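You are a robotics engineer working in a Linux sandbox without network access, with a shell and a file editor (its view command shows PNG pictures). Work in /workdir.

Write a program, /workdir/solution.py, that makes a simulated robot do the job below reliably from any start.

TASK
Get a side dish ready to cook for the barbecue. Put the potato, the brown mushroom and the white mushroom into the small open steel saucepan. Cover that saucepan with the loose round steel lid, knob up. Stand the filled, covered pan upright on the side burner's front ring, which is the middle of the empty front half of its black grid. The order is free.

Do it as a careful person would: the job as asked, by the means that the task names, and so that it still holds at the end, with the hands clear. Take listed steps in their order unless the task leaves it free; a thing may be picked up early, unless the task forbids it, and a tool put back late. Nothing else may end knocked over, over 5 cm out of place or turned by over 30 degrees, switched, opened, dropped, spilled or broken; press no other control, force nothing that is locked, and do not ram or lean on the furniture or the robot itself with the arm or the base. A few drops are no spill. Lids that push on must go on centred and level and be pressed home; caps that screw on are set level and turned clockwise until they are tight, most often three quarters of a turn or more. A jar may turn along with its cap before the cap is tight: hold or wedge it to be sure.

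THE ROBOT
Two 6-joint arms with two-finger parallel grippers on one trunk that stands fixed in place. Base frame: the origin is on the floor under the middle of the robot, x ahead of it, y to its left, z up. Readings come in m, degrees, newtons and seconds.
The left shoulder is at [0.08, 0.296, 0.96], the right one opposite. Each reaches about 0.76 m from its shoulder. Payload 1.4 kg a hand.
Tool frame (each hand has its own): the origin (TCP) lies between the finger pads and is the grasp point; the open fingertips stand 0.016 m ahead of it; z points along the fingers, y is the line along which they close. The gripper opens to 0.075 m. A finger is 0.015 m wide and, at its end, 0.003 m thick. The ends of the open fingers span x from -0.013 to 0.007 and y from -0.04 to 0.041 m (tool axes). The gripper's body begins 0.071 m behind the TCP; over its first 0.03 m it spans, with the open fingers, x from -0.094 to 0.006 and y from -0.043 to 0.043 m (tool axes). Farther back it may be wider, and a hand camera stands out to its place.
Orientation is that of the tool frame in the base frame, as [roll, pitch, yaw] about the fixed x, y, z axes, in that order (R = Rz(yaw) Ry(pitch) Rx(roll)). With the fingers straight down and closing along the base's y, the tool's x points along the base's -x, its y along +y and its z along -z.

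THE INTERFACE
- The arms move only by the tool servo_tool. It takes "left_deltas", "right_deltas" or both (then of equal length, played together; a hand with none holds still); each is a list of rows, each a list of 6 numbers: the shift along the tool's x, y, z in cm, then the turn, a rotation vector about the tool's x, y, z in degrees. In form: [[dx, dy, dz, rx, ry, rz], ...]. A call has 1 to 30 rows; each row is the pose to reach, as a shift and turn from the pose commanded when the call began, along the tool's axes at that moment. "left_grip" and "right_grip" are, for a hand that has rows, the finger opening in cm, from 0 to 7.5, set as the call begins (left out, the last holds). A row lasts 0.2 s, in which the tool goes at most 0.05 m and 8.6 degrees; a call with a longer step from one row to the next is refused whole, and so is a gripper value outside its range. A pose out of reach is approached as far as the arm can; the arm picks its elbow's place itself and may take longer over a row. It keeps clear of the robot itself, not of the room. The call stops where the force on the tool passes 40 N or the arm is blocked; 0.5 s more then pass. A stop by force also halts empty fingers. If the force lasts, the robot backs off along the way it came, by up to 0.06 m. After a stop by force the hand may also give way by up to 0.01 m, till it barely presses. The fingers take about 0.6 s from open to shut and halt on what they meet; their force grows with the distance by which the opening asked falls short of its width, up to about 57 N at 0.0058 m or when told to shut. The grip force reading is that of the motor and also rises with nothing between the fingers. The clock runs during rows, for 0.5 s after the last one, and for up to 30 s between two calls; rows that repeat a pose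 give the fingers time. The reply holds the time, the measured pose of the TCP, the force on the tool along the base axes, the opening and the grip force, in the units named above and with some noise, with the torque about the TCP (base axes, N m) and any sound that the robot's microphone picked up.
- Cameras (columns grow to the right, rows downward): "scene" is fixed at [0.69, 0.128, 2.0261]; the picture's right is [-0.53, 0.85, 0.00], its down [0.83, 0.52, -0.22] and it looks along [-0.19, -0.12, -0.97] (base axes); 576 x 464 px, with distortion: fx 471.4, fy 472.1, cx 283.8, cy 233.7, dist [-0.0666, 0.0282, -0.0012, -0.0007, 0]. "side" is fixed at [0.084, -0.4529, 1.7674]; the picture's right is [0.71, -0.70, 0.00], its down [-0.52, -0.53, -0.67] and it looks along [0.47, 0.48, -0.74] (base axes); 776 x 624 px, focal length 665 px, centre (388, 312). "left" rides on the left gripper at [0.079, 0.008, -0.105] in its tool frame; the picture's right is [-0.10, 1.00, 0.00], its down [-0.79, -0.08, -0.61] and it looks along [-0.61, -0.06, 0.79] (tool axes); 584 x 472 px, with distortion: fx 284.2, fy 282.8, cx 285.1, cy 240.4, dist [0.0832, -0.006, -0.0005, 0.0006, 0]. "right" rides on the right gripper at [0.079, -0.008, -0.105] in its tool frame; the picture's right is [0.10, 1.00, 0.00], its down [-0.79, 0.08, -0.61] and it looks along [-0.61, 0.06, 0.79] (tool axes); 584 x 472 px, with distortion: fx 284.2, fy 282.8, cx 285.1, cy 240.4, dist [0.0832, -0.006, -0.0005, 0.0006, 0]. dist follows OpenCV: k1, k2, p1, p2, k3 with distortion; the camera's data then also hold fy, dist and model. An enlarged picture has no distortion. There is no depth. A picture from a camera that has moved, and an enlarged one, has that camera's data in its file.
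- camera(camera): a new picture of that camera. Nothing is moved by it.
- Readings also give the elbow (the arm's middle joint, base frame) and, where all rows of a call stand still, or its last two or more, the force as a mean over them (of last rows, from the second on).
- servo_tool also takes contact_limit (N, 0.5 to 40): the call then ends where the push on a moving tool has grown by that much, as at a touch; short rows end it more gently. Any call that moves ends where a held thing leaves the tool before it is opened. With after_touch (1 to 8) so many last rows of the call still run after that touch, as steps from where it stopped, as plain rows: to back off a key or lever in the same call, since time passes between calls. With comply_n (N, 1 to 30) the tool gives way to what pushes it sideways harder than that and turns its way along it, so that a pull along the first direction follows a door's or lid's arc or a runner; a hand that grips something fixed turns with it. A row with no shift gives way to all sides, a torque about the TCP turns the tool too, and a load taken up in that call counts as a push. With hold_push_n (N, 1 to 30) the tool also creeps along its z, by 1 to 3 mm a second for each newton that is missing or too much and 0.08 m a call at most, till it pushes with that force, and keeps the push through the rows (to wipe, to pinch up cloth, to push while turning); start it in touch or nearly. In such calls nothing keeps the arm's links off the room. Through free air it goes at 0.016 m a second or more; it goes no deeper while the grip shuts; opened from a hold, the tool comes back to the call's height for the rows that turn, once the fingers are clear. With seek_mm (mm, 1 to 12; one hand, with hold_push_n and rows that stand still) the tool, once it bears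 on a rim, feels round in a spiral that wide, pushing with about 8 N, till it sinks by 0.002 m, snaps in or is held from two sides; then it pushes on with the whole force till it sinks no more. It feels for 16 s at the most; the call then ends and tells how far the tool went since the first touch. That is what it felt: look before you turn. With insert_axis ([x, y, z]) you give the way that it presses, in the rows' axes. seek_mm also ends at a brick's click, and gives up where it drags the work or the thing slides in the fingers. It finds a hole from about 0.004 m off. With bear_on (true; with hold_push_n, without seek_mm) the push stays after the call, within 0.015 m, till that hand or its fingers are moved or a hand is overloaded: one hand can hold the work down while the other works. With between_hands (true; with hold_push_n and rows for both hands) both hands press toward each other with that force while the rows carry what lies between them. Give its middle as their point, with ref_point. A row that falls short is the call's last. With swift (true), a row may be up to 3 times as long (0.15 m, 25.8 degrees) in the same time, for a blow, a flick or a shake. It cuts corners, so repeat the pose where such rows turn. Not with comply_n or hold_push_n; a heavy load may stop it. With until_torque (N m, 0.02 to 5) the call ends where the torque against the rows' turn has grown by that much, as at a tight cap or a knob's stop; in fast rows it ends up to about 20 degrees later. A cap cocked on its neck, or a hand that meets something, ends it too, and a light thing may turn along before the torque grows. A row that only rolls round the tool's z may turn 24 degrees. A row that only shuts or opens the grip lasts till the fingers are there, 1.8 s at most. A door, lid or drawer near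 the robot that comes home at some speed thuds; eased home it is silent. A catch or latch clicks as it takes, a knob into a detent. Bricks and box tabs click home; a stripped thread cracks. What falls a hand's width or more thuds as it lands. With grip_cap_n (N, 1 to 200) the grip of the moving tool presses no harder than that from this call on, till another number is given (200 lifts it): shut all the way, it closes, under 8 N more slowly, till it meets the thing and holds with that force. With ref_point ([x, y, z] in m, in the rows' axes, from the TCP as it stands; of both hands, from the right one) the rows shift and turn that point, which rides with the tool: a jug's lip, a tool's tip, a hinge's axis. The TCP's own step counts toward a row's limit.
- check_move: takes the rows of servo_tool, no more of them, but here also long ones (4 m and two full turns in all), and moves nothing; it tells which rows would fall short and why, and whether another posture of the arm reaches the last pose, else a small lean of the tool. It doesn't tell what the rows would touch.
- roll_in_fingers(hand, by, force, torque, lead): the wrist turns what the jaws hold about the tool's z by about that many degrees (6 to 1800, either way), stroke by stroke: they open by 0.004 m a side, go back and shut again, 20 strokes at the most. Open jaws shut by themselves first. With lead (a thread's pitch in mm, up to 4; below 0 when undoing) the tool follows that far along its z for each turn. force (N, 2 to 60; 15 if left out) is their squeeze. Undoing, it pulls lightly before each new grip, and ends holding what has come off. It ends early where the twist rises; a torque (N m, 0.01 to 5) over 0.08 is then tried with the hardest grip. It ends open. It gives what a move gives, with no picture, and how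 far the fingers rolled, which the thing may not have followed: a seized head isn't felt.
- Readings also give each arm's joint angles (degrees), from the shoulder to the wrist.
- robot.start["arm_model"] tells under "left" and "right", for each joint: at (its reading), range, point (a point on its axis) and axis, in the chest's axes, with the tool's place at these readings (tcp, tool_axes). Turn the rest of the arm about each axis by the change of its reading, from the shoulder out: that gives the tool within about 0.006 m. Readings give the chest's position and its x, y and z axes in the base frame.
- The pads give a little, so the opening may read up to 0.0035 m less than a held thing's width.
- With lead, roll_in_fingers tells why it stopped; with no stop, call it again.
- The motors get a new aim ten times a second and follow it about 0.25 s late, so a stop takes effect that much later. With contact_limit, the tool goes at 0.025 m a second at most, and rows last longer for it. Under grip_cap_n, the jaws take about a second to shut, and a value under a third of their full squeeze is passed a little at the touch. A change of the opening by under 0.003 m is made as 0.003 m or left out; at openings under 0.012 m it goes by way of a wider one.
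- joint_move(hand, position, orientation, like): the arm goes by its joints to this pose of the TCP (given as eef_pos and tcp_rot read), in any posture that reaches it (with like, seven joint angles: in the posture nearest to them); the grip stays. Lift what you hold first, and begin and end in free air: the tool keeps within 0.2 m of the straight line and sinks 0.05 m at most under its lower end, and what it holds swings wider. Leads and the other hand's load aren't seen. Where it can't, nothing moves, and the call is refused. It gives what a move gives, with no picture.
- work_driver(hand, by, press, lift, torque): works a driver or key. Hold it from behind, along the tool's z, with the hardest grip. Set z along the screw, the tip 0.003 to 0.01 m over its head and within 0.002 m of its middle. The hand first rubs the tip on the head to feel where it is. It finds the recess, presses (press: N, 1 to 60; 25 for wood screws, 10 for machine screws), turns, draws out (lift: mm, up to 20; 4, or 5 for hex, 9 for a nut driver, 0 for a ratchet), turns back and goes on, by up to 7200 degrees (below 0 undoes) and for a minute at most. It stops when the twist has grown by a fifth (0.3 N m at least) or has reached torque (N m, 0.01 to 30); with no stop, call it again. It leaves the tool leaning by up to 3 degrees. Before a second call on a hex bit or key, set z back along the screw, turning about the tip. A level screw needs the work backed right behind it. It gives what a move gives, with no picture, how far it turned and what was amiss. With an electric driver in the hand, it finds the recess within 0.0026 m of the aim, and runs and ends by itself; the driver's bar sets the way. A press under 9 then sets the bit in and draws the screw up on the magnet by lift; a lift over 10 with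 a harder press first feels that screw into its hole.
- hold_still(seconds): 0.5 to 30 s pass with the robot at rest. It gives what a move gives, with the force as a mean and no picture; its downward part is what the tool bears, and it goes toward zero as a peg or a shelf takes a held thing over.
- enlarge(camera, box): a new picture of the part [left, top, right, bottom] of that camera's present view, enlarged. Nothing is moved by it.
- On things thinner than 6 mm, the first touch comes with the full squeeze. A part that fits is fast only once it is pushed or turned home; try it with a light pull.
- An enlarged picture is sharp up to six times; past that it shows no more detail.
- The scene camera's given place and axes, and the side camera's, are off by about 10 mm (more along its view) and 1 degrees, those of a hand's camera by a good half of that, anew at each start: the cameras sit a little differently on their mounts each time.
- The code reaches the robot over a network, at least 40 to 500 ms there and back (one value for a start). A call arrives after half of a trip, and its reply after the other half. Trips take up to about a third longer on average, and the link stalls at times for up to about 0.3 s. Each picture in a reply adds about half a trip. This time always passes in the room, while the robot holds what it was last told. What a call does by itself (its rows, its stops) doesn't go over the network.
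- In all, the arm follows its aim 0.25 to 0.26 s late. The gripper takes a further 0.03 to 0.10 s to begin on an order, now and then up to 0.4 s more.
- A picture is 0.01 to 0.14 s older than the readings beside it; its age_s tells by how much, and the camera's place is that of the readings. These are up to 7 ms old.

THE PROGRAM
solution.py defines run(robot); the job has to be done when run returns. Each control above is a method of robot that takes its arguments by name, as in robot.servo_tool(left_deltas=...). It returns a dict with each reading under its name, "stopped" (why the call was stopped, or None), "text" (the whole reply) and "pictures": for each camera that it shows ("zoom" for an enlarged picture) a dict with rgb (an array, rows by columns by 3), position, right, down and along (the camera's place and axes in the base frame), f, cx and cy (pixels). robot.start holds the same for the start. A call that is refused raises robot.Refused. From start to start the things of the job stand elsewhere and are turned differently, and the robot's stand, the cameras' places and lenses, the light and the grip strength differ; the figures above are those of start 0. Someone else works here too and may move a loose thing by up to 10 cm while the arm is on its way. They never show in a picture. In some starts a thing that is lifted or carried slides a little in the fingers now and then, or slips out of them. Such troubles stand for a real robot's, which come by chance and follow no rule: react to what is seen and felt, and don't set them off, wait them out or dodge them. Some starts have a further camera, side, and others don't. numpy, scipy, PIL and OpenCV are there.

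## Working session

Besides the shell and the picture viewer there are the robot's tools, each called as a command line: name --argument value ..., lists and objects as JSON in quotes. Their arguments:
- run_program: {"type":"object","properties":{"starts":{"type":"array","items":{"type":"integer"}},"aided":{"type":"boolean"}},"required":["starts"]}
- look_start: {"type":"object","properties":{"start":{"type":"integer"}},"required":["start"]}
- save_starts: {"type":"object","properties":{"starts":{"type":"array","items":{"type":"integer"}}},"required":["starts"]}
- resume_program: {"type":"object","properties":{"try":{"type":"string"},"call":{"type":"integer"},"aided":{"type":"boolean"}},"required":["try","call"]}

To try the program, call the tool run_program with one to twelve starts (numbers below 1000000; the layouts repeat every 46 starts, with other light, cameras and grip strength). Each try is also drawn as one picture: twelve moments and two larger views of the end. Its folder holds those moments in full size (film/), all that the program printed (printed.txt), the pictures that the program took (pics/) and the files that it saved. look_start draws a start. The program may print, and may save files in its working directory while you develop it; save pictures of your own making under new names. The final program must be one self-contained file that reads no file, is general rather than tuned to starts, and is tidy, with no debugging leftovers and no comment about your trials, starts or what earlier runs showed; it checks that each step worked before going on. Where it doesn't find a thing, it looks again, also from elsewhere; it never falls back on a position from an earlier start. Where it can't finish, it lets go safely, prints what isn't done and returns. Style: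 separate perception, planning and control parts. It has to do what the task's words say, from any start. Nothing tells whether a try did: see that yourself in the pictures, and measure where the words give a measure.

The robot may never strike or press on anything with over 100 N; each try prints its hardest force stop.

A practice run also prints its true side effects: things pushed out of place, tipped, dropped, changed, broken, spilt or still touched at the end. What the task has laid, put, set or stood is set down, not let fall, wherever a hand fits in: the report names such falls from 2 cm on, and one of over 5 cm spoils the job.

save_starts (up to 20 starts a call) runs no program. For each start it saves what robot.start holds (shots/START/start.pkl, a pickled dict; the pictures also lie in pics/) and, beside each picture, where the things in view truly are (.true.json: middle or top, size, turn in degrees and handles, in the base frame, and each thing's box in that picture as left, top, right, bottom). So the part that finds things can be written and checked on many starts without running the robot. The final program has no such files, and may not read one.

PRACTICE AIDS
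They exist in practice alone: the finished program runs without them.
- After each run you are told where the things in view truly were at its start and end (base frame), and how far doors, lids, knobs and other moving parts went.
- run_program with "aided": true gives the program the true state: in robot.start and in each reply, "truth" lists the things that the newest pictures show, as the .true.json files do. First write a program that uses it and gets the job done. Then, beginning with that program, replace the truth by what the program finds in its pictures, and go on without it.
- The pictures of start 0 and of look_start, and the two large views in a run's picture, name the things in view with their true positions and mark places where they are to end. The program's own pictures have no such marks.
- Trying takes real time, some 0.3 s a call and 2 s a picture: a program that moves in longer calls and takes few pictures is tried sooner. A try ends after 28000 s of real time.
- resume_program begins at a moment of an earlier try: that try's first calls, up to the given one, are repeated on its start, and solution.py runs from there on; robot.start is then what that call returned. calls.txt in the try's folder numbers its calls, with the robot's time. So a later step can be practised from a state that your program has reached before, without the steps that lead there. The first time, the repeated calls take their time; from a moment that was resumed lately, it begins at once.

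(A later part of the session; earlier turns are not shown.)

```bash
cd /workdir && cat src/a_geometry.py src/b_shapes.py
```

```text
"""Fill a saucepan with a potato and two mushrooms, cover it, and stand it on the side burner.

The file has five parts: geometry, shapes, perception, planning and control; the job is at the end.
Lengths are in metres, angles in radians, and a pose is a 4 x 4 matrix in the robot's base frame.
"""
import contextlib
import copy
import functools
import itertools

import cv2
import numpy as np
from scipy.spatial.transform import Rotation

MM = 1e-3
DEG = np.pi / 180
UP = np.array([0.0, 0.0, 1.0])
HANDS = ("left", "right")


class Trouble(Exception):
    """A step could not be done."""


class Contact(Trouble):
    """An arm has met something."""


# ----------------------------------------------------------------------------------------------
# Geometry and kinematics
# ----------------------------------------------------------------------------------------------

def norm(vectors):
    return np.sqrt(np.einsum("...k,...k->...", vectors, vectors))


def unit(vectors):
    return vectors / (norm(vectors)[..., None] + 1e-12)


def wrap(angle):
    return (angle + np.pi) % (2 * np.pi) - np.pi


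def resampled(rows, stops):
    """Rows at fractional indices."""
    return np.column_stack([np.interp(stops, np.arange(len(rows)), column) for column in rows.T])


def shift(x, y, z):
    """Pose(s) that only translate."""
    offsets = np.stack(np.broadcast_arrays(x, y, z), axis=-1)
    pose = np.zeros(offsets.shape[:-1] + (4, 4)) + np.eye(4)
    pose[..., :3, 3] = offsets
    return pose


def turn(axis, angle):
    """Pose(s) that only rotate about "x", "y" or "z"."""
    i, j = {"x": (1, 2), "y": (2, 0), "z": (0, 1)}[axis]
    pose = np.zeros(np.shape(angle) + (4, 4)) + np.eye(4)
    pose[..., i, i] = pose[..., j, j] = np.cos(angle)
    pose[..., j, i] = np.sin(angle)
    pose[..., i, j] = -np.sin(angle)
    return pose


def inverse(pose):
    return np.linalg.inv(pose)


def carry(pose, points):
    """Points (n, 3) as moved by one pose or by a stack of poses."""
    return points @ np.swapaxes(pose[..., :3, :3], -1, -2) + pose[..., None, :3, 3]


def nudged(pose, change):
    """The pose shifted by change[:3] and turned about its own origin by change[3:], in base axes."""
    result = pose.copy()
    result[:3, 3] += change[:3]
    result[:3, :3] = Rotation.from_rotvec(change[3:]).as_matrix() @ pose[:3, :3]
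    return result


def slipped(grip, change):
    """A thing's pose in a hand, turned about the point between the fingers and shifted."""
    return nudged(np.eye(4), change) @ grip


def spread(across, height, tip, spin):
    """Standard deviations of a pose, given in millimetres and degrees."""
    return np.array([across * MM, across * MM, height * MM, tip * DEG, tip * DEG, spin * DEG])


def change_between(start, end):
    """The change with which nudged() leads from start to end."""
    rotation = Rotation.from_matrix(end[:3, :3] @ start[:3, :3].T).as_rotvec()
    return np.concatenate([end[:3, 3] - start[:3, 3], rotation])


def gap_between(start, end):
    """How far two poses are apart; a turn counts by what it moves at a hand's length."""
    change = change_between(start, end)
    return max(norm(change[:3]), 0.1 * norm(change[3:]))


def between(start, end, fractions):
    """Poses on the straight way from start to end, for one pair or for stacks; fractions is the first axis."""
    rotation = Rotation.from_matrix(end[..., :3, :3] @ np.swapaxes(start[..., :3, :3], -1, -2)).as_rotvec()
    poses = []
    for fraction in fractions:
        pose = start + fraction * (end - start)
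        pose[..., :3, :3] = Rotation.from_rotvec(fraction * rotation).as_matrix() @ start[..., :3, :3]
        poses.append(pose)
    return np.array(poses)


def raised(pose, height):
    return shift(0, 0, height) @ pose


def heading(pose):
    return np.arctan2(pose[..., 1, 0], pose[..., 0, 0])


def lean(pose):
    return np.arccos(np.clip(pose[..., 2, 2], -1, 1))


def tool_turn(yaw, tilt, roll):
    """The fingers point down and forward along yaw, tilted from the vertical and rolled about their axis."""
    return turn("z", yaw) @ turn("y", np.pi - tilt) @ turn("z", roll)


ARM_BASE = {"left": np.array([0.06, 0.3, 0.96]), "right": np.array([0.06, -0.3, 0.96])}
SHOULDER_OFFSET, UPPER_ARM, WRIST_LINK = 0.02, 0.264, 0.074
FOREARM = np.array([-0.06, 0.0, 0.245])
WRIST_TO_TCP = np.array([0.044, 0.0, 0.1662])
JOINT_LOW = np.array([-140, -60, 14, -88, -88, -118]) * DEG
JOINT_HIGH = np.array([140, 118, 175, 88, 88, 118]) * DEG
JOINT_AXES = np.array([[0, 0, 1], [0, 1, 0], [0, 1, 0], [0, 1, 0], [-1, 0, 0], [0, 0, 1]])
JOINT_STIFFNESS = np.array([80, 80, 80, 10, 10, 10])


def nearest_hand(point):
    return min(HANDS, key=lambda hand: norm(point - ARM_BASE[hand]))


def link_frames(hand, joints):
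    """The frame after each of the six joints, and the tool's frame."""
    q = np.moveaxis(joints, -1, 0)
    steps = [shift(*ARM_BASE[hand]) @ turn("z", q[0]), shift(SHOULDER_OFFSET, 0, 0) @ turn("y", q[1]),
             shift(0, 0, UPPER_ARM) @ turn("y", q[2]), shift(*FOREARM) @ turn("y", q[3]),
             shift(0, 0, WRIST_LINK) @ turn("x", -q[4]), turn("z", q[5]), shift(*WRIST_TO_TCP)]
    frames = steps[:1]
    for step in steps[1:]:
        frames.append(frames[-1] @ step)
    return frames


def forward(hand, joints):
    return link_frames(hand, joints)[-1]


def solve_joints(hand, pose, least_bend=12 * DEG):
    """Elbow-up joint angles for tool pose(s), and the room (m) that is left to the arm's limits."""
    wrist = pose[..., :3, 3] - pose[..., :3, :3] @ WRIST_TO_TCP - ARM_BASE[hand]
    azimuth = np.arctan2(wrist[..., 1], wrist[..., 0])
    local = turn("z", -azimuth) @ pose
    pitch = (np.arctan2(local[..., 0, 2], local[..., 2, 2]) + 0.5 * np.pi) % (2 * np.pi) - 0.5 * np.pi
    out = norm(wrist[..., :2]) - SHOULDER_OFFSET - WRIST_LINK * np.sin(pitch)
    height = wrist[..., 2] - WRIST_LINK * np.cos(pitch)
    span, forearm = np.hypot(out, height), norm(FOREARM)
    bend = np.arccos(np.clip((span ** 2 - UPPER_ARM ** 2 - forearm ** 2) / (2 * UPPER_ARM * forearm), -1, 1))
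    bend = np.maximum(bend, least_bend)
    shoulder = np.arctan2(out, height) - np.arctan2(forearm * np.sin(bend), UPPER_ARM + forearm * np.cos(bend))
    elbow = bend - np.arctan2(FOREARM[0], FOREARM[2])
    joints = np.stack([azimuth, shoulder, elbow, pitch - shoulder - elbow,
                       np.arcsin(np.clip(local[..., 1, 2], -1, 1)),
                       np.arctan2(local[..., 1, 0], local[..., 1, 1])], axis=-1)
    to_limits = np.minimum(joints - JOINT_LOW, JOINT_HIGH - joints).min(axis=-1)
    return joints, np.minimum(0.12 * to_limits, UPPER_ARM + forearm - span)


def sag(hand, joints, point, weight):
    """How far each joint gives under a weight (N) that hangs at a point of the tool's frame."""
    frames = link_frames(hand, joints)
    centre = carry(frames[-1], point[..., None, :])[..., 0, :]
    torques = [np.sum(frame[..., :3, :3] @ axis * np.cross(weight * UP, centre - frame[..., :3, 3]), axis=-1)
               for frame, axis in zip(frames, JOINT_AXES)]
    return np.stack(torques, axis=-1) / JOINT_STIFFNESS


# ----------------------------------------------------------------------------------------------
# Shapes: the outline that a camera sees, and the distance that a hand must keep
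# ----------------------------------------------------------------------------------------------

COUNTER = 0.92
ANY_EDGE, BROWN_INSIDE, DARK_INSIDE, BRIGHT_INSIDE, SHADOW_OUTSIDE, BRIGHT_LINE = range(6)


def edge(points, tangents, outward, eye, cue):
    """Outline rows: a point, its outward normal across the line of sight, and the kind of edge."""
    normals = unit(np.cross(tangents, points - eye))
    normals *= np.where(np.sum(normals * outward, axis=-1) < 0, -1, 1)[:, None]
    return np.column_stack([points, normals, np.full(len(points), cue)])


def spokes(count, start=0.0, end=2 * np.pi):
    angles = start + (np.arange(count) + 0.5) / count * (end - start)
    return np.column_stack([np.cos(angles), np.sin(angles), np.zeros(count)])


def ring_points(radius, height, count):
    return radius * spokes(count) + height * UP


def line_points(corners, spacing):
    """Evenly spaced points along a broken line."""
    corners = np.asarray(corners, float)
    along = np.concatenate([[0], np.cumsum(norm(np.diff(corners, axis=0)))])
    stops = np.linspace(0, along[-1], int(np.ceil(along[-1] / spacing)) + 1)
    return np.column_stack([np.interp(stops, along, corners[:, k]) for k in range(3)])


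def ring_edge(radius, height, eye, count, cue=ANY_EDGE, facing=0.0, half_arc=np.pi):
    """A level circle about the z axis, or an arc of it that is centred `facing` from the eye's side."""
    middle = np.arctan2(eye[1], eye[0]) + facing
    rays = spokes(count, middle - half_arc, middle + half_arc)
    return edge(radius * rays + height * UP, np.cross(UP, rays), rays, eye, cue)


def line_edge(start, end, outward, eye, count, cue=ANY_EDGE):
    start, end = np.asarray(start, float), np.asarray(end, float)
    points = start + (np.arange(count)[:, None] + 0.5) / count * (end - start)
    return edge(points, end - start, outward, eye, cue)


def tube_edge(start, end, half_width, half_height, eye, count):
    """Both flanks of a tube with an oval section."""
    rows = line_edge(start, end, UP, eye, count)
    scale = np.array([half_height, half_width, half_height])
    flank = np.zeros_like(rows)
    flank[:, :3] = scale * unit(scale * rows[:, 3:6])
    return np.vstack([rows + flank, rows * [1, 1, 1, -1, -1, -1, 1] - flank])


def convex_edge(surface, eye, count, cue):
    """The silhouette of a convex body that is given by dense surface points."""
    sight = unit(surface.mean(axis=0) - eye)
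    across = unit(np.cross(sight, [0.3, 0.5, 0.1] + UP))
    rays = spokes(count)[:, :2] @ np.array([across, np.cross(sight, across)])
    flat = (surface - eye) / ((surface - eye) @ sight)[:, None]
    return edge(surface[np.argmax(flat @ rays.T, axis=0)], np.cross(sight, rays), rays, eye, cue)


def sphere_points(count):
    height = 1 - (2 * np.arange(count) + 1) / count
    angle = np.arange(count) * np.pi * (3 - np.sqrt(5))
    radius = np.sqrt(1 - height ** 2)
    return np.column_stack([radius * np.cos(angle), radius * np.sin(angle), height])


def box_distance(*excess):
    """Distance to a box or a cylinder, from how far a point lies beyond each pair of its faces."""
    outside = np.sqrt(sum(np.maximum(e, 0) ** 2 for e in excess))
    return outside + np.minimum(functools.reduce(np.maximum, excess), 0)


def segment_distance(points, start, end):
    along = np.clip((points - start) @ (end - start) / np.sum((end - start) ** 2), 0, 1)
    return norm(points - start - along[..., None] * (end - start))


class Thing:
    """A rigid thing. Subclasses give, in its own frame, local_outline, local_distance and a hull."""
    rest_height = outline_height = 0.0
    stays_level, magnified, soft_width = False, False, None
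    weight_point = np.zeros(3)
    headings = (0.0,)
    unrest, creep, roughness = spread(4, 1, 1, 3), spread(1, 1, 1.5, 1.5), 1.0 * MM

    def __init__(self, name, pose=None):
        self.name, self.pose = name, pose

    def at(self, pose):
        other = copy.copy(self)
        other.pose = pose
        return other

    def resting(self, x, y, yaw=0.0, floor=COUNTER):
        return self.at(shift(x, y, floor + self.rest_height) @ turn("z", yaw))

    @property
    def position(self):
        return self.pose[:3, 3]

    @property
    def spot(self):
        """The point at which to look."""
        return self.position

    @property
    def extent(self):
        return norm(self.hull).max()

    def to_local(self, points):
        return (points - self.position) @ self.pose[:3, :3]

    def distance(self, points):
        return self.local_distance(self.to_local(points))

    def tumbled(self):
        """The shape to expect once the thing may have rolled."""
        return self

    def screen(self, eye):
        """The shape that hides other things from an eye."""
        return self

    def shows_in(self, picture):
        """Whether a picture has the thing's colour at its place."""
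        return True

    def overlaps(self, other):
        return norm((self.position - other.position)[:2]) < 0.8 * (self.footprint + other.footprint)


class Vegetable(Thing):
    """A rounded body about its middle; a squareness over 2 makes it boxier than an ellipsoid."""
    unrest, creep = spread(8, 4, 10, 12), Thing.creep * [1, 0.25, 1, 1, 1, 1]

    def __init__(self, name, brown):
        super().__init__(name)
        self.brown = brown
        self.surface = self.surface_points(2500)
        self.hull = np.vstack([self.surface_points(70), ring_points(0.008, -self.rest_height, 4)])
        self.width, self.footprint = 2 * self.radii[1], self.radii[1]

    def shows_in(self, picture):
        brightness, brownness = picture.tint(carry(self.pose, self.hull / 2))
        return brownness > 0.25 if self.brown else abs(brownness) < 0.25 and brightness > -0.15

    def overlaps(self, other):
        inside = isinstance(other, Pan) and norm((self.position - other.position)[:2]) < Pan.BORE - 0.018
        return super().overlaps(other) and not inside

    def grip_points(self, along):
        return (2 * along[:, None] - 1) * [self.radii[0] - self.radii[1], 0, 0]

    def grip_cost(self, tools):
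        """Fingers that close on a slant make a round body roll in them."""
        return (tools[:, 2, 1] / 0.45) ** 2 + (tools[:, 0, 3] / 0.025) ** 2

    def gauge(self, scaled):
        length, girth = np.abs(scaled[..., 0]), norm(scaled[..., 1:])
        return (length ** self.squareness + girth ** self.squareness) ** (1 / self.squareness) + 1e-9

    def surface_points(self, count):
        rays = sphere_points(count)
        return rays / self.gauge(rays)[:, None] * self.radii

    def local_outline(self, eye):
        return convex_edge(self.surface, eye, 48, BROWN_INSIDE if self.brown else ANY_EDGE)

    def local_distance(self, points):
        scaled = points / self.radii
        gauge, girth = self.gauge(scaled), norm(scaled[..., 1:]) + 1e-9
        lengthwise = (np.abs(scaled[..., 0]) / gauge) ** (self.squareness - 1) / self.radii[0]
        crosswise = (girth / gauge) ** (self.squareness - 1) * norm(scaled[..., 1:] / self.radii[1:]) / girth
        return (gauge - 1) / (np.hypot(lengthwise, crosswise) + 1e-9)


class Potato(Vegetable):
    radii, squareness, rest_height = np.array([45, 31.5, 26.5]) * MM, 2.6, 26.5 * MM
    weight, squeeze = 1.6, 20.0
    headings = np.arange(0, 180, 15) * DEG


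class Mushroom(Vegetable):
    """The cap; the short stem under it only raises it."""
    radii, squareness, rest_height = np.array([24.7, 24.7, 18]) * MM, 2.0, 26 * MM
    weight, soft_width = 0.3, 2 * radii[1]

    def tumbled(self):
        return TumbledMushroom(self.name, self.brown).at(self.pose)


class TumbledMushroom(Mushroom):
    """A mushroom that lies in any way is roughly a ball."""
    radii, rest_height, roughness = np.full(3, 22.5 * MM), 22.5 * MM, 2.2 * MM


class Lid(Thing):
    """The lid: its origin is under its middle, level with the low lip on which it stands."""
    RIM, LIP, DOME, KNOB, KNOB_HEIGHT, KNOB_THICKNESS = np.array([74, 3.5, 17, 14.2, 34.5, 9]) * MM
    hull = np.vstack([ring_points(RIM, 0, 36), ring_points(RIM / 2, 0, 8), [[0, 0, 0], [0, 0, 0.039]]])
    knob_surface = np.vstack([ring_points(r * MM, h * MM, 40) for r, h in ((14.2, 31), (14.2, 37), (12, 39), (7, 25))])
    dome_surface = np.vstack([ring_points(r * MM, (17 - 10.5 * (r / 74) ** 2) * MM, 120) for r in range(74, 0, -9)])
    width, footprint, stays_level, squeeze, weight = 2 * KNOB, RIM, True, 200.0, 1.8

    def grip_points(self, along):
        return np.tile(self.KNOB_HEIGHT * UP, (len(along), 1))

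    def grip_cost(self, tools):
        return (tools[:, 2, 1] / 0.25) ** 2

    def overlaps(self, other):
        return super().overlaps(other) and self.position[2] < other.position[2] + Pan.HEIGHT / 2

    def local_outline(self, eye):
        knob = convex_edge(self.knob_surface, eye, 20, ANY_EDGE)
        knob = knob[knob[:, 2] > 0.028]
        near = ring_edge(self.RIM, self.LIP, eye, 28, SHADOW_OUTSIDE, half_arc=1.3)
        far = convex_edge(self.dome_surface, eye, 64, ANY_EDGE)
        far = far[(far[:, :2] @ unit(eye[:2]) < 0.02) | (far[:, 2] > 2.2 * self.LIP)]
        return np.vstack([near, far, knob])

    def local_distance(self, points):
        """The dome counts as flattened, so that the fingers may come close to it and hold the knob deep."""
        radius, height = norm(points[..., :2]), points[..., 2]
        top = np.minimum(self.DOME - (self.DOME - 2 * self.LIP) * np.minimum(radius / self.RIM, 1) ** 2, 13 * MM)
        knob = box_distance(radius - self.KNOB, np.abs(height - self.KNOB_HEIGHT) - self.KNOB_THICKNESS / 2)
        return np.minimum(box_distance(radius - self.RIM, np.maximum(height - top, -height)), knob)


class Pan(Thing):
    """The saucepan: its origin is under the middle of its base and its handle runs along x.

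    Once the lid is on it, the two count as one thing.
    """
    RIM, GLEAM, WALL, BORE, HEIGHT, FLOOR = np.array([72, 73.3, 69, 67, 86, 3]) * MM
    HANDLE = np.array([[69, 0, 68], [146, 0, 108], [258, 0, 128]]) * MM
    HANDLE_WIDTH, HANDLE_THICKNESS = 17 * MM, 8 * MM
    hull = np.vstack([ring_points(WALL, 0, 20), ring_points(RIM, HEIGHT, 20), line_points(HANDLE, 0.02)])
    width, stays_level, squeeze = HANDLE_WIDTH, True, 200.0
    FILLED_WEIGHT, weight_point = 7.8, np.array([11, 0, 45]) * MM
    unrest, creep = spread(4, 0.4, 0.1, 3), Thing.creep * [1, 1, 1, 1, 2, 1]
    headings, outline_height, footprint = np.arange(0, 360, 4.5) * DEG, HEIGHT, RIM
    lid = None

    @property
    def weight(self):
        return self.FILLED_WEIGHT + (self.lid.weight if self.lid else 0)

    def grip_points(self, along):
        return resampled(self.HANDLE, 0.5 + 0.4 * along)

    def grip_cost(self, tools):
        """The handle should lie deep in the fingers, which close from above and below it; else the pan swivels."""
        lengthwise = unit(self.HANDLE[1] - self.HANDLE[0])
        askew = np.sum(np.square(tools[:, :3, 1] @ np.array([lengthwise, [0, 1, 0]]).T / [0.1, 0.05]), axis=1)
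        shallow = np.maximum(5 * MM - tools[:, 1, 3] * np.sign(tools[:, 1, 2]), 0)
        return askew + (shallow / (4 * MM)) ** 2 + ((tools[:, 0, 3] - 0.105) / 0.03) ** 2

    def top_outline(self, eye):
        if self.lid is None and self.magnified:
            return ring_edge(self.GLEAM, self.HEIGHT, eye, 72, BRIGHT_LINE)
        if self.lid is None and eye[2] < self.HEIGHT + 0.05 * norm(eye[:2]):
            return ring_edge(self.WALL, self.HEIGHT, eye, 24, half_arc=1.1)
        if self.lid is None:
            return np.vstack([ring_edge(self.BORE, self.HEIGHT - MM, eye, 20, half_arc=1.0),
                              ring_edge(self.RIM, self.HEIGHT - MM, eye, 44, facing=np.pi, half_arc=np.pi - 1.0)])
        rows = self.lid.local_outline(self.lid.to_local(eye))
        return np.column_stack([carry(self.lid.pose, rows[:, :3]), rows[:, 3:6] @ self.lid.pose[:3, :3].T, rows[:, 6]])

    def local_outline(self, eye):
        root, bend, end = self.HANDLE
        section = 0.45 * self.HANDLE_WIDTH, 0.5 * self.HANDLE_THICKNESS
        rows = [self.top_outline(eye), tube_edge(0.8 * root + 0.2 * bend, bend, *section, eye, 8),
                tube_edge(bend, end, *section, eye, 10), line_edge(end - [0, 0.007, 0], end + [0, 0.007, 0], end, eye, 4)]
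        if norm(eye[:2]) > 0.6 * abs(eye[2]) + self.RIM:
            flank = np.arccos(self.WALL / norm(eye[:2]))
            rows.append(ring_edge(self.WALL - 3 * MM, 1.5 * MM, eye, 16, SHADOW_OUTSIDE, half_arc=0.7 * flank))
            for ray in spokes(2, -2 * flank, 2 * flank) @ turn("z", np.arctan2(eye[1], eye[0]))[:3, :3].T:
                rows.append(line_edge(self.WALL * ray + 0.012 * UP, self.WALL * ray + 0.075 * UP, ray, eye, 8))
        return np.vstack(rows)

    def screen(self, eye):
        return HollowPan(self.name, self.pose) if self.lid is None and self.to_local(eye)[2] > 0.6 else self

    def overlaps(self, other):
        return other.overlaps(self)

    def holds(self, thing):
        return norm(self.to_local(thing.position)[:2]) < self.BORE

    def is_closed_by(self, lid):
        offset = lid.position - self.position - self.HEIGHT * UP
        return norm(offset[:2]) < 6.5 * MM and abs(offset[2]) < 15 * MM

    def local_distance(self, points):
        parts = [self.body_distance(norm(points[..., :2]), points[..., 2])]
        parts += [segment_distance(points, *self.HANDLE[k:k + 2]) - self.HANDLE_WIDTH / 2 for k in (0, 1)]
        return np.minimum.reduce(parts + ([self.lid.distance(points)] if self.lid else []))

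    def body_distance(self, radius, height):
        return box_distance(radius - self.RIM, height - self.HEIGHT)


class HollowPan(Pan):
    """The pan for a hand that goes into it; its wall counts as so thick that no part of the hand passes through."""

    def body_distance(self, radius, height):
        wall = box_distance(np.maximum(self.BORE - radius, radius - self.RIM - 0.014), height - self.HEIGHT)
        return np.minimum(wall, box_distance(radius - self.WALL, height - self.FLOOR))


class Burner(Thing):
    """The side burner in its counter: the origin is the middle of the grid's top and x runs to its back."""
    rest_height = 28 * MM
    CROSS_BARS = np.linspace(-0.28, 0.28, 13)
    LONG_BARS = np.array([-0.15, -0.075, 0.075, 0.15])
    BAR = 8 * MM
    FRONT_RING = np.array([-0.172, -0.008, 0.0])
    COUNTER_EDGE = -0.31
    extent = np.inf
    headings = np.arange(-60, 90, 2.5) * DEG

    @property
    def ring(self):
        return carry(self.pose, self.FRONT_RING[None])[0]

    spot = ring

    def from_edges(self, points):
        """How far points lie inside the free counter."""
        x, y, _ = np.moveaxis(self.to_local(points), -1, 0)
        return np.minimum(x - self.COUNTER_EDGE, -0.195 - y)

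    def floor_under(self, point):
        x, y, _ = self.to_local(point)
        return COUNTER + self.rest_height * (abs(x) < 0.286 and abs(y) < 0.156)

    def is_work_area(self, point):
        """Whether a point is over the free counter or the front half of the grid."""
        x, y, _ = self.to_local(point)
        return x > self.COUNTER_EDGE - 0.015 and (y < -0.2 or x < 0 and y < 0.3)

    def local_outline(self, eye):
        """Both flanks of the bars of the grid's front half."""
        bars = [([x, -0.15, 0], [x, 0.15, 0], [1, 0, 0], 8) for x in self.CROSS_BARS[:7]]
        bars += [([self.CROSS_BARS[0], y, 0], [0, y, 0], [0, 1, 0], 6) for y in self.LONG_BARS]
        return np.vstack([line_edge(start + flank, end + flank, flank, eye, count, BRIGHT_INSIDE)
                          for start, end, across, count in bars
                          for flank in np.outer([-self.BAR / 2, self.BAR / 2], across)])

    def local_distance(self, points):
        """To the grid, its steel frame, the counter, the control panel, the rear half and the grill."""
        x, y, z = np.moveaxis(points, -1, 0)
        return np.minimum.reduce([box_distance(-0.286 - x, np.abs(y) - 0.156, z),
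                                  box_distance(-0.32 - x, np.abs(y) - 0.195, z + 0.02),
                                  box_distance(self.COUNTER_EDGE - x, z + self.rest_height),
                                  box_distance(-0.42 - x, np.abs(y) - 0.2, z + 0.085),
                                  box_distance(0.04 - x, -0.1 - y, z - 0.17),
                                  np.maximum(0.53 * (x + 0.35) - 0.85 * (y - 0.32), -0.5 - x)])


def clearance(points, obstacles, radii=0.0):
    """The smallest gap between each set of balls and the obstacles, as far as it is under 4 cm."""
    gaps = np.full(points.shape[:-1], 0.04) + radii
    for thing in obstacles:
        near = norm(points - thing.position) < thing.extent + gaps
        gaps[near] = np.minimum(gaps[near], thing.distance(points[near]))
    return (gaps - radii).min(axis=-1)


def make_things():
    things = [Burner("side burner"), Pan("saucepan"), Lid("lid"), Potato("potato", brown=True),
              Mushroom("brown mushroom", brown=True), Mushroom("white mushroom", brown=False)]
    return {thing.name: thing for thing in things}


class Gripper:
    """The hand in its tool frame. A finger's y is counted outward from its inner face."""
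    WIDE = 0.075
    FRONT_RIDGE = np.array([[6.5, 3, 16], [6.5, 7.9, -11], [6.5, 23.5, -48], [6.5, 23.5, -62]]) * MM
    BACK_RIDGE = np.array([[-2.5, 0, 16], [-18, 0.4, 0], [-37, 1.8, -20], [-55, 3.7, -35], [-73, 0, -45],
                           [-92, 0, -50], [-92, 0, -66]]) * MM
    CAMERA = np.array([86, 0, -114]) * MM

    @classmethod
    @functools.lru_cache()
    def finger_points(cls, opening):
        """Points along the edges and on the outer faces of both fingers."""
        thickness = np.interp(-cls.BACK_RIDGE[:, 2], -cls.FRONT_RIDGE[:, 2], cls.FRONT_RIDGE[:, 1])
        outer_back = cls.BACK_RIDGE * [1, 0, 1] + thickness[:, None] * [0, 1, 0]
        pad = np.array([[6.5, 0, 16], [6.5, 0, 2], [6.5, 0, -12], [6.5, 0, -30], [-3, 0, 16], [-3, 0, 4],
                        [-3, 0, -8], [-11, 0, 7], [-17, 0, -2], [-15, 0, -16], [-28, 0, -12]]) * MM
        face = [line_points([[cls.FRONT_RIDGE[0, 0], *back[1:]], back], 22 * MM)[1:-1] for back in outer_back[[2, 3, 5, 6]]]
        finger = np.vstack([line_points(cls.FRONT_RIDGE, 9 * MM), line_points(outer_back[:6], 16 * MM), pad, *face])
        finger[:, 1] += opening / 2
        return np.vstack([finger, finger * [1, -1, 1]])

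    @classmethod
    @functools.lru_cache()
    def body_balls(cls):
        """Centres and radii of balls that outline the gripper's body, its camera and the wrist."""
        frame = np.array([[0, -39, -64], [0, 39, -64], [-86, 39, -64], [-86, -39, -64], [0, -39, -64]]) * MM
        parts = [(line_points(frame, 18 * MM), 9 * MM), (line_points(frame[:2] - 0.02 * UP, 20 * MM), 9 * MM),
                 (line_points([[0, 0, -0.116], cls.CAMERA], 15 * MM), 12 * MM), (cls.CAMERA[None], 22 * MM),
                 (line_points([[-0.044, 0, -0.11], [-0.044, 0, -0.19]], 30 * MM), 33 * MM)]
        return np.vstack([p for p, _ in parts]), np.concatenate([np.full(len(p), r) for p, r in parts])

    @classmethod
    def finger_outline(cls, opening, eye):
        rows = []
        for side in (-1, 1):
            front, back = ((ridge + [0, opening / 2, 0]) * [1, side, 1] for ridge in (cls.FRONT_RIDGE, cls.BACK_RIDGE))
            rows += [line_edge(front[k], front[k + 1], [0, side, 0], eye, 10, DARK_INSIDE) for k in (0, 1)]
            rows += [line_edge(back[k], back[k + 1], [0, -side, 0], eye, 5, DARK_INSIDE) for k in (0, 1, 2)]
            rows.append(line_edge(front[0], front[0] - [0, side * 2 * MM, 0], UP, eye, 3, DARK_INSIDE))
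        return np.vstack(rows)

    @classmethod
    def convex_parts(cls, opening):
        finger = np.vstack([cls.FRONT_RIDGE, cls.BACK_RIDGE, cls.FRONT_RIDGE * [1, 0, 1],
                            [[-0.092, 0.0235, -0.05], [-0.092, 0.0235, -0.066]]]) + [0, opening / 2, 0]
        body = np.array([[x, y, z] for x in (6, -92) for y in (-45, 45) for z in (-56, -85)]) * MM
        return [finger, finger * [1, -1, 1], body]


def arm_balls(hand, joints):
    """Centres (..., n, 3) and radii of balls that outline the upper arm, the forearm, the wrist and the elbow."""
    frames = link_frames(hand, joints)
    parts = [carry(frames[1], np.linspace(0.4, 0.8, 3)[:, None] * UP * UPPER_ARM),
             carry(frames[2], np.linspace(0, 1, 6)[:, None] * UP * FOREARM[2] + [FOREARM[0], 0, 0]),
             carry(frames[4], np.array([[-0.055, 0, 0], [0, 0, 0]])),
             carry(frames[2], np.array([[0], [0.15], [0.35]]) * FOREARM)]
    return np.concatenate(parts, axis=-2), np.r_[np.full(11, 45), 57, 54, 49] * MM
```

```bash
cd /workdir && cat src/c_vision.py
```

```text
# ----------------------------------------------------------------------------------------------
# Perception: pictures and outline fitting
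# ----------------------------------------------------------------------------------------------

class Picture:
    """A camera picture with two channels that light hardly changes: log brightness and brownness."""
    DIRECTIONS, magnified = 24, False

    def __init__(self, rgb, pose, focal, centre, distortion=None):
        self.rgb, self.pose, self.focal, self.centre, self.distortion = rgb, pose, focal, centre, distortion
        self.size = np.array(rgb.shape[1::-1])
        smooth = cv2.GaussianBlur(rgb.astype(np.float32), (0, 0), 0.8) + 12
        self.channels = np.dstack([np.log(smooth.mean(axis=2)), np.log(smooth[..., 0] / smooth[..., 2])])
        blurred = cv2.GaussianBlur(self.channels, (0, 0), 1.5)
        self.slopes = [cv2.Sobel(blurred, -1, *axis)[::2, ::2] / 2 for axis in ((1, 0), (0, 1))]
        self.usual_tint = np.median(self.channels[::4, ::4], axis=(0, 1))
        self.hidden = np.zeros(rgb.shape[:2], np.uint8)
        self.edge_maps = {}

    @classmethod
    def from_reply(cls, data):
        pose = shift(*data["position"])
        pose[:3, :3] = Rotation.from_matrix(np.array([data[k] for k in ("right", "down", "along")]).T).as_matrix()
        return cls(np.asarray(data["rgb"]), pose, np.array([data["f"], data.get("fy") or data["f"]]),
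                   np.array([data["cx"], data["cy"]]) - 0.5, data.get("dist"))

    def from_above(self, low, high, pitch):
        """The part of the counter between two corners, as this camera would see it if it looked straight down."""
        x, y = np.meshgrid(np.arange(low[0], high[0], pitch), np.arange(high[1], low[1], -pitch))
        source = self.project(np.dstack([x, y, np.full(x.shape, COUNTER)]))
        eye = self.pose[:3, 3]
        view = Picture(self.sample(self.rgb, source), shift(*eye) @ turn("x", np.pi),
                       np.full(2, (eye[2] - COUNTER) / pitch), np.array([eye[0] - low[0], high[1] - eye[1]]) / pitch)
        view.hidden[~self.shows(source)] = 1
        return view

    def pixels(self, seen):
        """Pixels of points that are given in the camera's frame."""
        flat = np.clip(seen[..., :2] / np.maximum(seen[..., 2:], 1e-3), -2, 2)
        if self.distortion is not None:
            k1, k2, p1, p2, k3 = self.distortion
            x, y = flat[..., 0], flat[..., 1]
            r2 = x * x + y * y
            gain = 1 + r2 * (k1 + r2 * (k2 + r2 * k3))
            flat = np.stack([x * gain + 2 * p1 * x * y + p2 * (r2 + 2 * x * x),
                             y * gain + p1 * (r2 + 2 * y * y) + 2 * p2 * x * y], axis=-1)
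        return flat * self.focal + self.centre

    def project(self, points):
        return self.pixels((points - self.pose[:3, 3]) @ self.pose[:3, :3])

    def sample(self, image, pixels):
        pixels = pixels.astype(np.float32)
        return cv2.remap(image, pixels[..., 0], pixels[..., 1], cv2.INTER_LINEAR, borderMode=cv2.BORDER_REPLICATE)

    def shows(self, pixels):
        inside = np.all((pixels > 3) & (pixels < self.size - 4), axis=-1)
        x, y = np.moveaxis(np.clip(pixels, 0, self.size - 1).astype(int), -1, 0)
        return inside & (self.hidden[y, x] == 0)

    def hide(self, points, margin):
        """Leaves out what lies behind a convex body, or within a margin (m) round it."""
        depth = ((points - self.pose[:3, 3]) @ self.pose[:3, 2]).mean()
        if depth > 2 * margin:
            hull = cv2.convexHull(np.round(self.project(points)).astype(np.int32))
            cv2.fillConvexPoly(self.hidden, hull, 1)
            cv2.polylines(self.hidden, [np.vstack([hull, hull])], True, 1, int(2 * margin * self.focal[0] / depth) + 1)

    def nearest_edges(self, pixels, normals, cues, reach):
        """For each outline point the offset along its normal to the likeliest edge, and a trust in it."""
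        offsets = np.arange(-reach - 1, reach + 1.01, 0.5)
        line = pixels[:, None] + normals[:, None] * offsets[:, None]
        tangents = normals[:, None, ::-1] * [1, -1]
        profiles = np.array([self.sample(self.channels, line + k * tangents) for k in (-2, -1, 0, 1, 2)])
        profile = profiles.mean(axis=0)
        steps = profile[:, 4:] - profile[:, :-4]
        rises = np.pad(steps[..., 0], ((0, 0), (2, 2)))
        ridges = 2 * np.maximum(np.minimum(rises[:, :-4], -rises[:, 4:]), 0)
        strength = np.where(cues[:, None] == BRIGHT_LINE, ridges, edge_strength(steps, cues[:, None]))
        sideways = 0.5 * (profiles[4] - profiles[0])
        sideways = edge_strength((sideways[:, 3:-1] + sideways[:, 1:-3]) / 2, ANY_EDGE)
        strength *= 1 / (1 + (sideways / (0.3 * strength + 0.005)) ** 4)
        offsets, rows = offsets[2:-2], np.arange(len(pixels))
        peaks = (strength[:, 1:-1] >= strength[:, 2:]) & (strength[:, 1:-1] >= strength[:, :-2])
        merit = peaks * np.sqrt(np.minimum(strength[:, 1:-1], 0.7)) * np.exp(-0.7 * (offsets[1:-1] / reach) ** 2)
        best = np.argmax(merit, axis=1) + 1
        before, peak, after = (strength[rows, best + k] for k in (-1, 0, 1))
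        fraction = np.clip((after - before) / (2 * (2 * peak - before - after) + 1e-6), -0.5, 0.5)
        trust = np.clip((peak - 0.025) / 0.08, 0, 1) * (merit.max(axis=1) > 0)
        return offsets[best] + 0.5 * fraction, trust

    def edge_map(self, cue, direction):
        """At every second pixel, how clearly an edge of that kind faces that way, from 0 to 1."""
        if (cue, direction) not in self.edge_maps:
            angle = 2 * np.pi * direction / self.DIRECTIONS
            (gx, gy), nx, ny = self.slopes, float(np.cos(angle)), float(np.sin(angle))
            across, along = edge_strength(gx * nx + gy * ny, cue), norm(gx * ny - gy * nx)
            clear = np.maximum(across - along, 0) / (across + along + 0.06)
            self.edge_maps[cue, direction] = clear * (self.hidden[::2, ::2] == 0)
        return self.edge_maps[cue, direction]

    def likely_offsets(self, pixels, normals, cues, low, high, count):
        """The few shifts of a whole outline, between two limits, that put most of it onto edges, and their merit."""
        first, size = np.floor(np.asarray(low) / 2).astype(int), (np.subtract(high, low) / 2).astype(int) + 1
        directions = np.round(np.arctan2(normals[:, 1], normals[:, 0]) / (2 * np.pi) * self.DIRECTIONS)
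        score = np.zeros(size[::-1], np.float32)
        for (x, y), cue, direction in zip(np.round(pixels / 2).astype(int) + first, cues, directions):
            edges = self.edge_map(int(cue), int(direction) % self.DIRECTIONS)
            part = edges[max(y, 0):max(y + size[1], 0), max(x, 0):max(x + size[0], 0)]
            score[max(-y, 0):max(-y, 0) + part.shape[0], max(-x, 0):max(-x, 0) + part.shape[1]] += part
        rows, columns = np.nonzero((score >= cv2.dilate(score, np.ones((5, 5)))) & (score > 0.3 * score.max()))
        best = np.argsort(-score[rows, columns])[:count]
        return 2 * (np.column_stack([columns, rows])[best] + first), score[rows, columns][best] / len(pixels)

    def outline(self, thing, rows=None):
        """Pixels, normals and kinds of edge of a thing's outline, or of other rows in its frame."""
        rows = thing.local_outline(thing.to_local(self.pose[:3, 3])) if rows is None else rows
        pixels = self.project(carry(thing.pose, rows[:, :3]))
        return pixels, self.project(carry(thing.pose, rows[:, :3] + MM * rows[:, 3:6])) - pixels, rows[:, 6]

    def tint(self, points):
        """How much brighter and browner than most of the picture it is at some points."""
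        inside = self.sample(self.channels, self.project(points)[None])[0]
        return np.median(inside, axis=0) - self.usual_tint


def edge_strength(step, cues):
    """How well a step in both channels, from inside to outside, suits each kind of edge."""
    brighter, browner = step[..., 0], step[..., 1]
    either = np.hypot(brighter, 1.5 * browner)
    kinds = [either, -1.5 * browner, brighter, -brighter, np.where(brighter < 0, either, 0.2 * either), either]
    return np.maximum(np.choose(np.asarray(cues, int), kinds), 0)


class OutlineFit:
    """Gauss-Newton fit of parameters with a Gaussian prior, so that outlines fall on a picture's edges.

    placing(parameters) gives each thing's pose in the camera's frame; screens only hide parts of them.
    """

    def __init__(self, picture, things, placing, covariance, screens=()):
        self.picture, self.things, self.placing = picture, things, placing
        self.mean, self.covariance, self.precision = np.zeros(len(covariance)), covariance, np.linalg.inv(covariance)
        self.screens = [screen.at(inverse(picture.pose) @ screen.pose) for screen in screens]

    def outlines(self, parameters):
        """Each thing's outline in its own frame, without the parts that other things cover."""
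        placed = [thing.at(pose) for thing, pose in zip(self.things, self.placing(parameters))]
        screens = [other.screen(np.zeros(3)) for other in placed + self.screens if not isinstance(other, Burner)]
        outlines = []
        for thing in placed:
            thing.magnified = self.picture.magnified
            rows = thing.local_outline(thing.to_local(np.zeros(3)))
            points = carry(thing.pose, rows[:, :3])
            sight = points[:, None] - unit(points)[:, None] * np.arange(0.004, 0.2, 0.004)[:, None]
            free = points[:, 2] > 0.04
            free &= clearance(sight, [other for other in screens if other.name != thing.name]) > 1.5 * MM
            outlines.append(rows[free])
        return outlines

    def pixels(self, parameters, outlines):
        poses = self.placing(parameters)
        return self.picture.pixels(np.vstack([carry(pose, rows[:, :3]) for pose, rows in zip(poses, outlines)]))

    def linearise(self, parameters):
        """Pixels, their normals, edge kinds, owners and the pixels' derivative by the parameters.

        A normal is one pixel long, or as long as the shapes' own error where that appears larger.
        """
        outlines, poses = self.outlines(parameters), self.placing(parameters)
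        pixels = self.pixels(parameters, outlines)
        normals = unit(np.vstack([rows[:, 3:6] @ pose[:2, :3].T for pose, rows in zip(poses, outlines)]))
        angles = [thing.roughness / carry(pose, rows[:, :3])[:, 2] for thing, pose, rows in zip(self.things, poses, outlines)]
        normals *= np.clip(self.picture.focal[0] * np.concatenate(angles), 1, 3)[:, None]
        owners = np.repeat(np.arange(len(outlines)), [len(rows) for rows in outlines])
        slopes = np.stack([(self.pixels(parameters + step, outlines) - pixels) / 1e-5
                           for step in 1e-5 * np.eye(len(parameters))], axis=-1)
        return pixels, normals, np.vstack(outlines)[:, 6], owners, slopes

    def refine(self, parameters, reaches):
        """Returns a score, the fitted parameters, their covariance and each thing's share on edges."""
        for reach in reaches:
            pixels, normals, cues, owners, slopes = self.linearise(parameters)
            if len(pixels) == 0:
                return Fit(0.0, self.mean, self.covariance, np.zeros(len(self.things)), np.zeros(len(self.things)))
            offsets, trust = self.picture.nearest_edges(pixels, normals, cues, reach)
            shown = self.picture.shows(pixels)
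            rows, step = np.einsum("nk,nkp->np", normals / norm(normals)[:, None] ** 2, slopes), np.zeros(len(parameters))
            tolerance = 0.4 + reach / 6
            for softness in (3, 2, 1, 1):
                weights = shown * trust / (1 + ((offsets - rows @ step) / (softness * tolerance)) ** 2)
                weights /= (2.5 * tolerance) ** 2
                precision = self.precision + rows.T * weights @ rows
                pull = rows.T @ (weights * offsets) + self.precision @ (self.mean - parameters)
                step = np.linalg.solve(precision, pull)
            parameters = parameters + step
        agreed = shown * trust * np.exp(-0.5 * ((offsets - rows @ step) / 1.2) ** 2)
        seen = np.bincount(owners, shown, len(self.things))
        surprise = (parameters - self.mean) @ self.precision @ (parameters - self.mean)
        return Fit(agreed.sum() - surprise, parameters, np.linalg.inv(precision), seen,
                   np.bincount(owners, agreed, len(self.things)) / np.maximum(seen, 8))

    def search(self, tries=4, start=None):
        """The best fit from a start (the prior's mean) and from the likeliest shifts of its outlines.

        The grid alone is not shifted, since it would fit as well at its next bar.
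        """
        starts = [self.mean if start is None else start]
        pixels, normals, cues, _, slopes = self.linearise(starts[0])
        shown = self.picture.shows(pixels)
        if shown.sum() >= 8 and not all(isinstance(thing, Burner) for thing in self.things):
            drift = slopes[shown].mean(axis=0)
            spread = drift @ self.covariance @ drift.T
            reach = int(np.clip(3.5 * np.sqrt(spread.diagonal().max()), 6, 120))
            gain = self.covariance @ drift.T @ np.linalg.inv(spread + 0.01 * np.eye(2))
            offsets, _ = self.picture.likely_offsets(pixels[shown], normals[shown], cues[shown],
                                                     [-reach] * 2, [reach] * 2, tries)
            starts += [starts[0] + gain @ offset for offset in offsets]
        rough = max((self.refine(start, (10, 8, 6, 4)) for start in starts), key=lambda fit: fit.score)
        return self.refine(rough.parameters, (4, 3, 3))


class Fit:
    def __init__(self, score, parameters, covariance, seen, support):
        self.score, self.parameters, self.covariance = score, parameters, covariance
        self.seen, self.support = seen, support


class Fingers(Thing):
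    """The two fingers, as a thing whose outline the hand's own camera can fit."""
    roughness = 0.0

    def __init__(self, opening):
        super().__init__("fingers")
        self.opening = opening

    def local_outline(self, eye):
        return Gripper.finger_outline(self.opening, eye)


def likely_places(view, thing, allowed, count):
    """The places on the counter at which a thing's outline best suits a view from above.

    The lower the camera, the smaller are the tiles over which one outline holds.
    """
    height = view.pose[2, 3] - COUNTER
    pitch, nearer = np.array([1, -1]) * height / view.focal, 1 - (thing.rest_height + thing.outline_height) / height
    tiles = 1 if height > 0.6 else 10
    reach, found = view.size / (2 * tiles * nearer), []
    for tile, yaw in itertools.product(np.ndindex(tiles, tiles), thing.headings):
        middle = view.pose[:2, 3] + (view.size * (np.array(tile) + 0.5) / tiles - view.centre) * pitch
        pixels, normals, cues = view.outline(thing.resting(*middle, yaw))
        if tiles == 1 or view.shows(pixels).mean() > 0.5:
            offsets, merits = view.likely_offsets(pixels, normals, cues, -reach, reach, 40)
            found += [(merit, middle + offset * pitch * nearer, yaw) for offset, merit in zip(offsets, merits)]
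    places = []
    for _, spot, yaw in sorted(found, key=lambda entry: -entry[0]):
        place = thing.resting(*spot, yaw)
        if all(norm(place.position - other.position) > 0.02 for other in places) and allowed(place):
            places.append(place)
            if len(places) == count:
                break
    return places


def on_floor(picture, thing, floor):
    """The thing, moved along the picture's line of sight till it rests on a floor."""
    sight = thing.position + thing.outline_height * UP - picture.pose[:3, 3]
    point = thing.position + sight * (floor + thing.rest_height - thing.position[2]) / sight[2]
    return thing.resting(*point[:2], heading(thing.pose), floor)


def along_handle(view, pan):
    """How clear the best strip of steel is that leaves a pan, and the pan turned so that it is its handle.

    Steel is brighter or else bluer than what lies on both sides of it.
    """
    line, yaws = line_points(Pan.HANDLE, 6 * MM)[3:-1], np.arange(0, 360, 1.5) * DEG
    strip = (line[:, None] + np.arange(-24, 25, 2)[:, None] * [0, MM, 0]).reshape(-1, 3)
    poses = shift(*pan.position) @ turn("z", yaws)
    steel = view.sample(view.channels, view.project(carry(poses, strip))).reshape(len(yaws), len(line), -1, 2) * [1, -2]
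    steel = (steel[:, :-2] + steel[:, 1:-1] + steel[:, 2:]) / 3
    middles = np.minimum(steel[:, :, 4:-8] + steel[:, :, 5:-7], steel[:, :, 7:-5] + steel[:, :, 8:-4]) / 2
    ridges = (middles - np.maximum(steel[:, :, :-12], steel[:, :, 12:])).max(axis=-1)
    merits = np.clip(ridges, -0.1, 0.25).mean(axis=1)
    merits = merits[:, 3:-3].max(axis=1) + 0.2 * merits[:, 6]
    return merits.max(), pan.at(poses[np.argmax(merits)])


def wall_contrast(view, pan):
    """How much darker an open pan's far wall is than the floor before it, from 0 to 0.3."""
    eye = pan.to_local(view.pose[:3, 3])
    rays = spokes(24, -1.2, 1.2) @ turn("z", np.arctan2(-eye[1], -eye[0]))[:3, :3].T
    rings = np.array([(Pan.BORE - 0.012) * rays, Pan.BORE * rays + 0.55 * Pan.HEIGHT * UP])
    floor, wall = view.sample(view.channels[..., 0], view.project(carry(pan.pose, rings.reshape(-1, 3))).reshape(2, -1, 2))
    return np.clip(floor - wall, 0, 0.3).mean()


def fit_place(picture, thing, screens=()):
    """The share of a thing's outline that lies on edges at best, and the thing at that place."""
    eye = inverse(picture.pose)
    fitter = OutlineFit(picture, [thing], lambda change: [eye @ nudged(thing.pose, change)],
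                        np.diag(spread(15, 12, 0.5, 8) ** 2), screens)
    fit = fitter.refine(np.zeros(6), (4, 3, 3))
    fitted = thing.at(nudged(thing.pose, fit.parameters))
    return fit.support[0], on_floor(picture, fitted, thing.position[2] - thing.rest_height)


def rate_place(picture, view, thing, floor, screens):
    """The merit of a likely place and the thing fitted to it; a pan also needs a handle and a dark wall."""
    if not isinstance(thing, Pan):
        return fit_place(picture, on_floor(picture, thing, floor), screens)
    pan = on_floor(picture, thing, floor)
    for _ in range(2):
        handle, pan = along_handle(view, pan)
        support, pan = fit_place(picture, pan, screens)
    return support + 0.6 * (handle + (0.2 if pan.lid else wall_contrast(view, pan)) - 0.45), pan


def likeliest_in_pan(picture, thing, pan, others):
    """A vegetable at the place beside the others that suits it best."""
    view = picture.from_above(pan.position[:2] - 0.12, pan.position[:2] + 0.12, 1.5 * MM)
    floor = pan.position[2] + Pan.FLOOR

    def allowed(place):
        return not any(on_floor(picture, place, floor).overlaps(other) for other in (pan, *others))

    fits = [fit_place(picture, on_floor(picture, place, floor), [pan, *others])
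            for place in likely_places(view, thing, lambda place: pan.holds(place) and allowed(place), 4)]
    return max(fits, key=lambda fit: fit[0], default=(0, thing))[1]


def sunk_in_pan(picture, thing, pan, others):
    """A vegetable as low along the line of sight as the pan's floor and the others let it lie."""
    for floor in pan.position[2] + np.arange(Pan.FLOOR, 0.06, 2 * MM):
        place = on_floor(picture, thing, floor)
        if clearance(place.position[None], others) > 0.5 * place.rest_height:
            break
    return place


def at_front_end(picture, burner):
    """The grid, slid by whole cells so that its inner long bars, which are bright ridges, begin at its front."""
    pitch, cells = burner.CROSS_BARS[1] - burner.CROSS_BARS[0], np.arange(-5, 5)
    x = burner.CROSS_BARS[0] + pitch * (cells[:, None] + np.linspace(0.26, 0.74, 5))
    y = burner.LONG_BARS[1:3] + burner.BAR * np.array([[-1], [0], [1]])
    points = np.stack(np.broadcast_arrays(x[:, :, None], y[:, None, None], 0.0), axis=-1)
    pixels = picture.project(carry(burner.pose, points.reshape(3 * len(cells), -1, 3)))
    left, middle, right = np.split(picture.sample(picture.channels[..., 0], pixels), 3)
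    shown = np.all(np.split(picture.shows(pixels), 3), axis=0)
    ridges = np.where(shown, np.clip(middle - np.maximum(left, right), 0, 0.2), 0.05).mean(axis=1)
    first = cells[2 + np.argmax(np.correlate(np.minimum(ridges, 0.1), [-1, -2, 2, 1]))]
    return burner.at(burner.pose @ shift(first * pitch, 0, 0))
```

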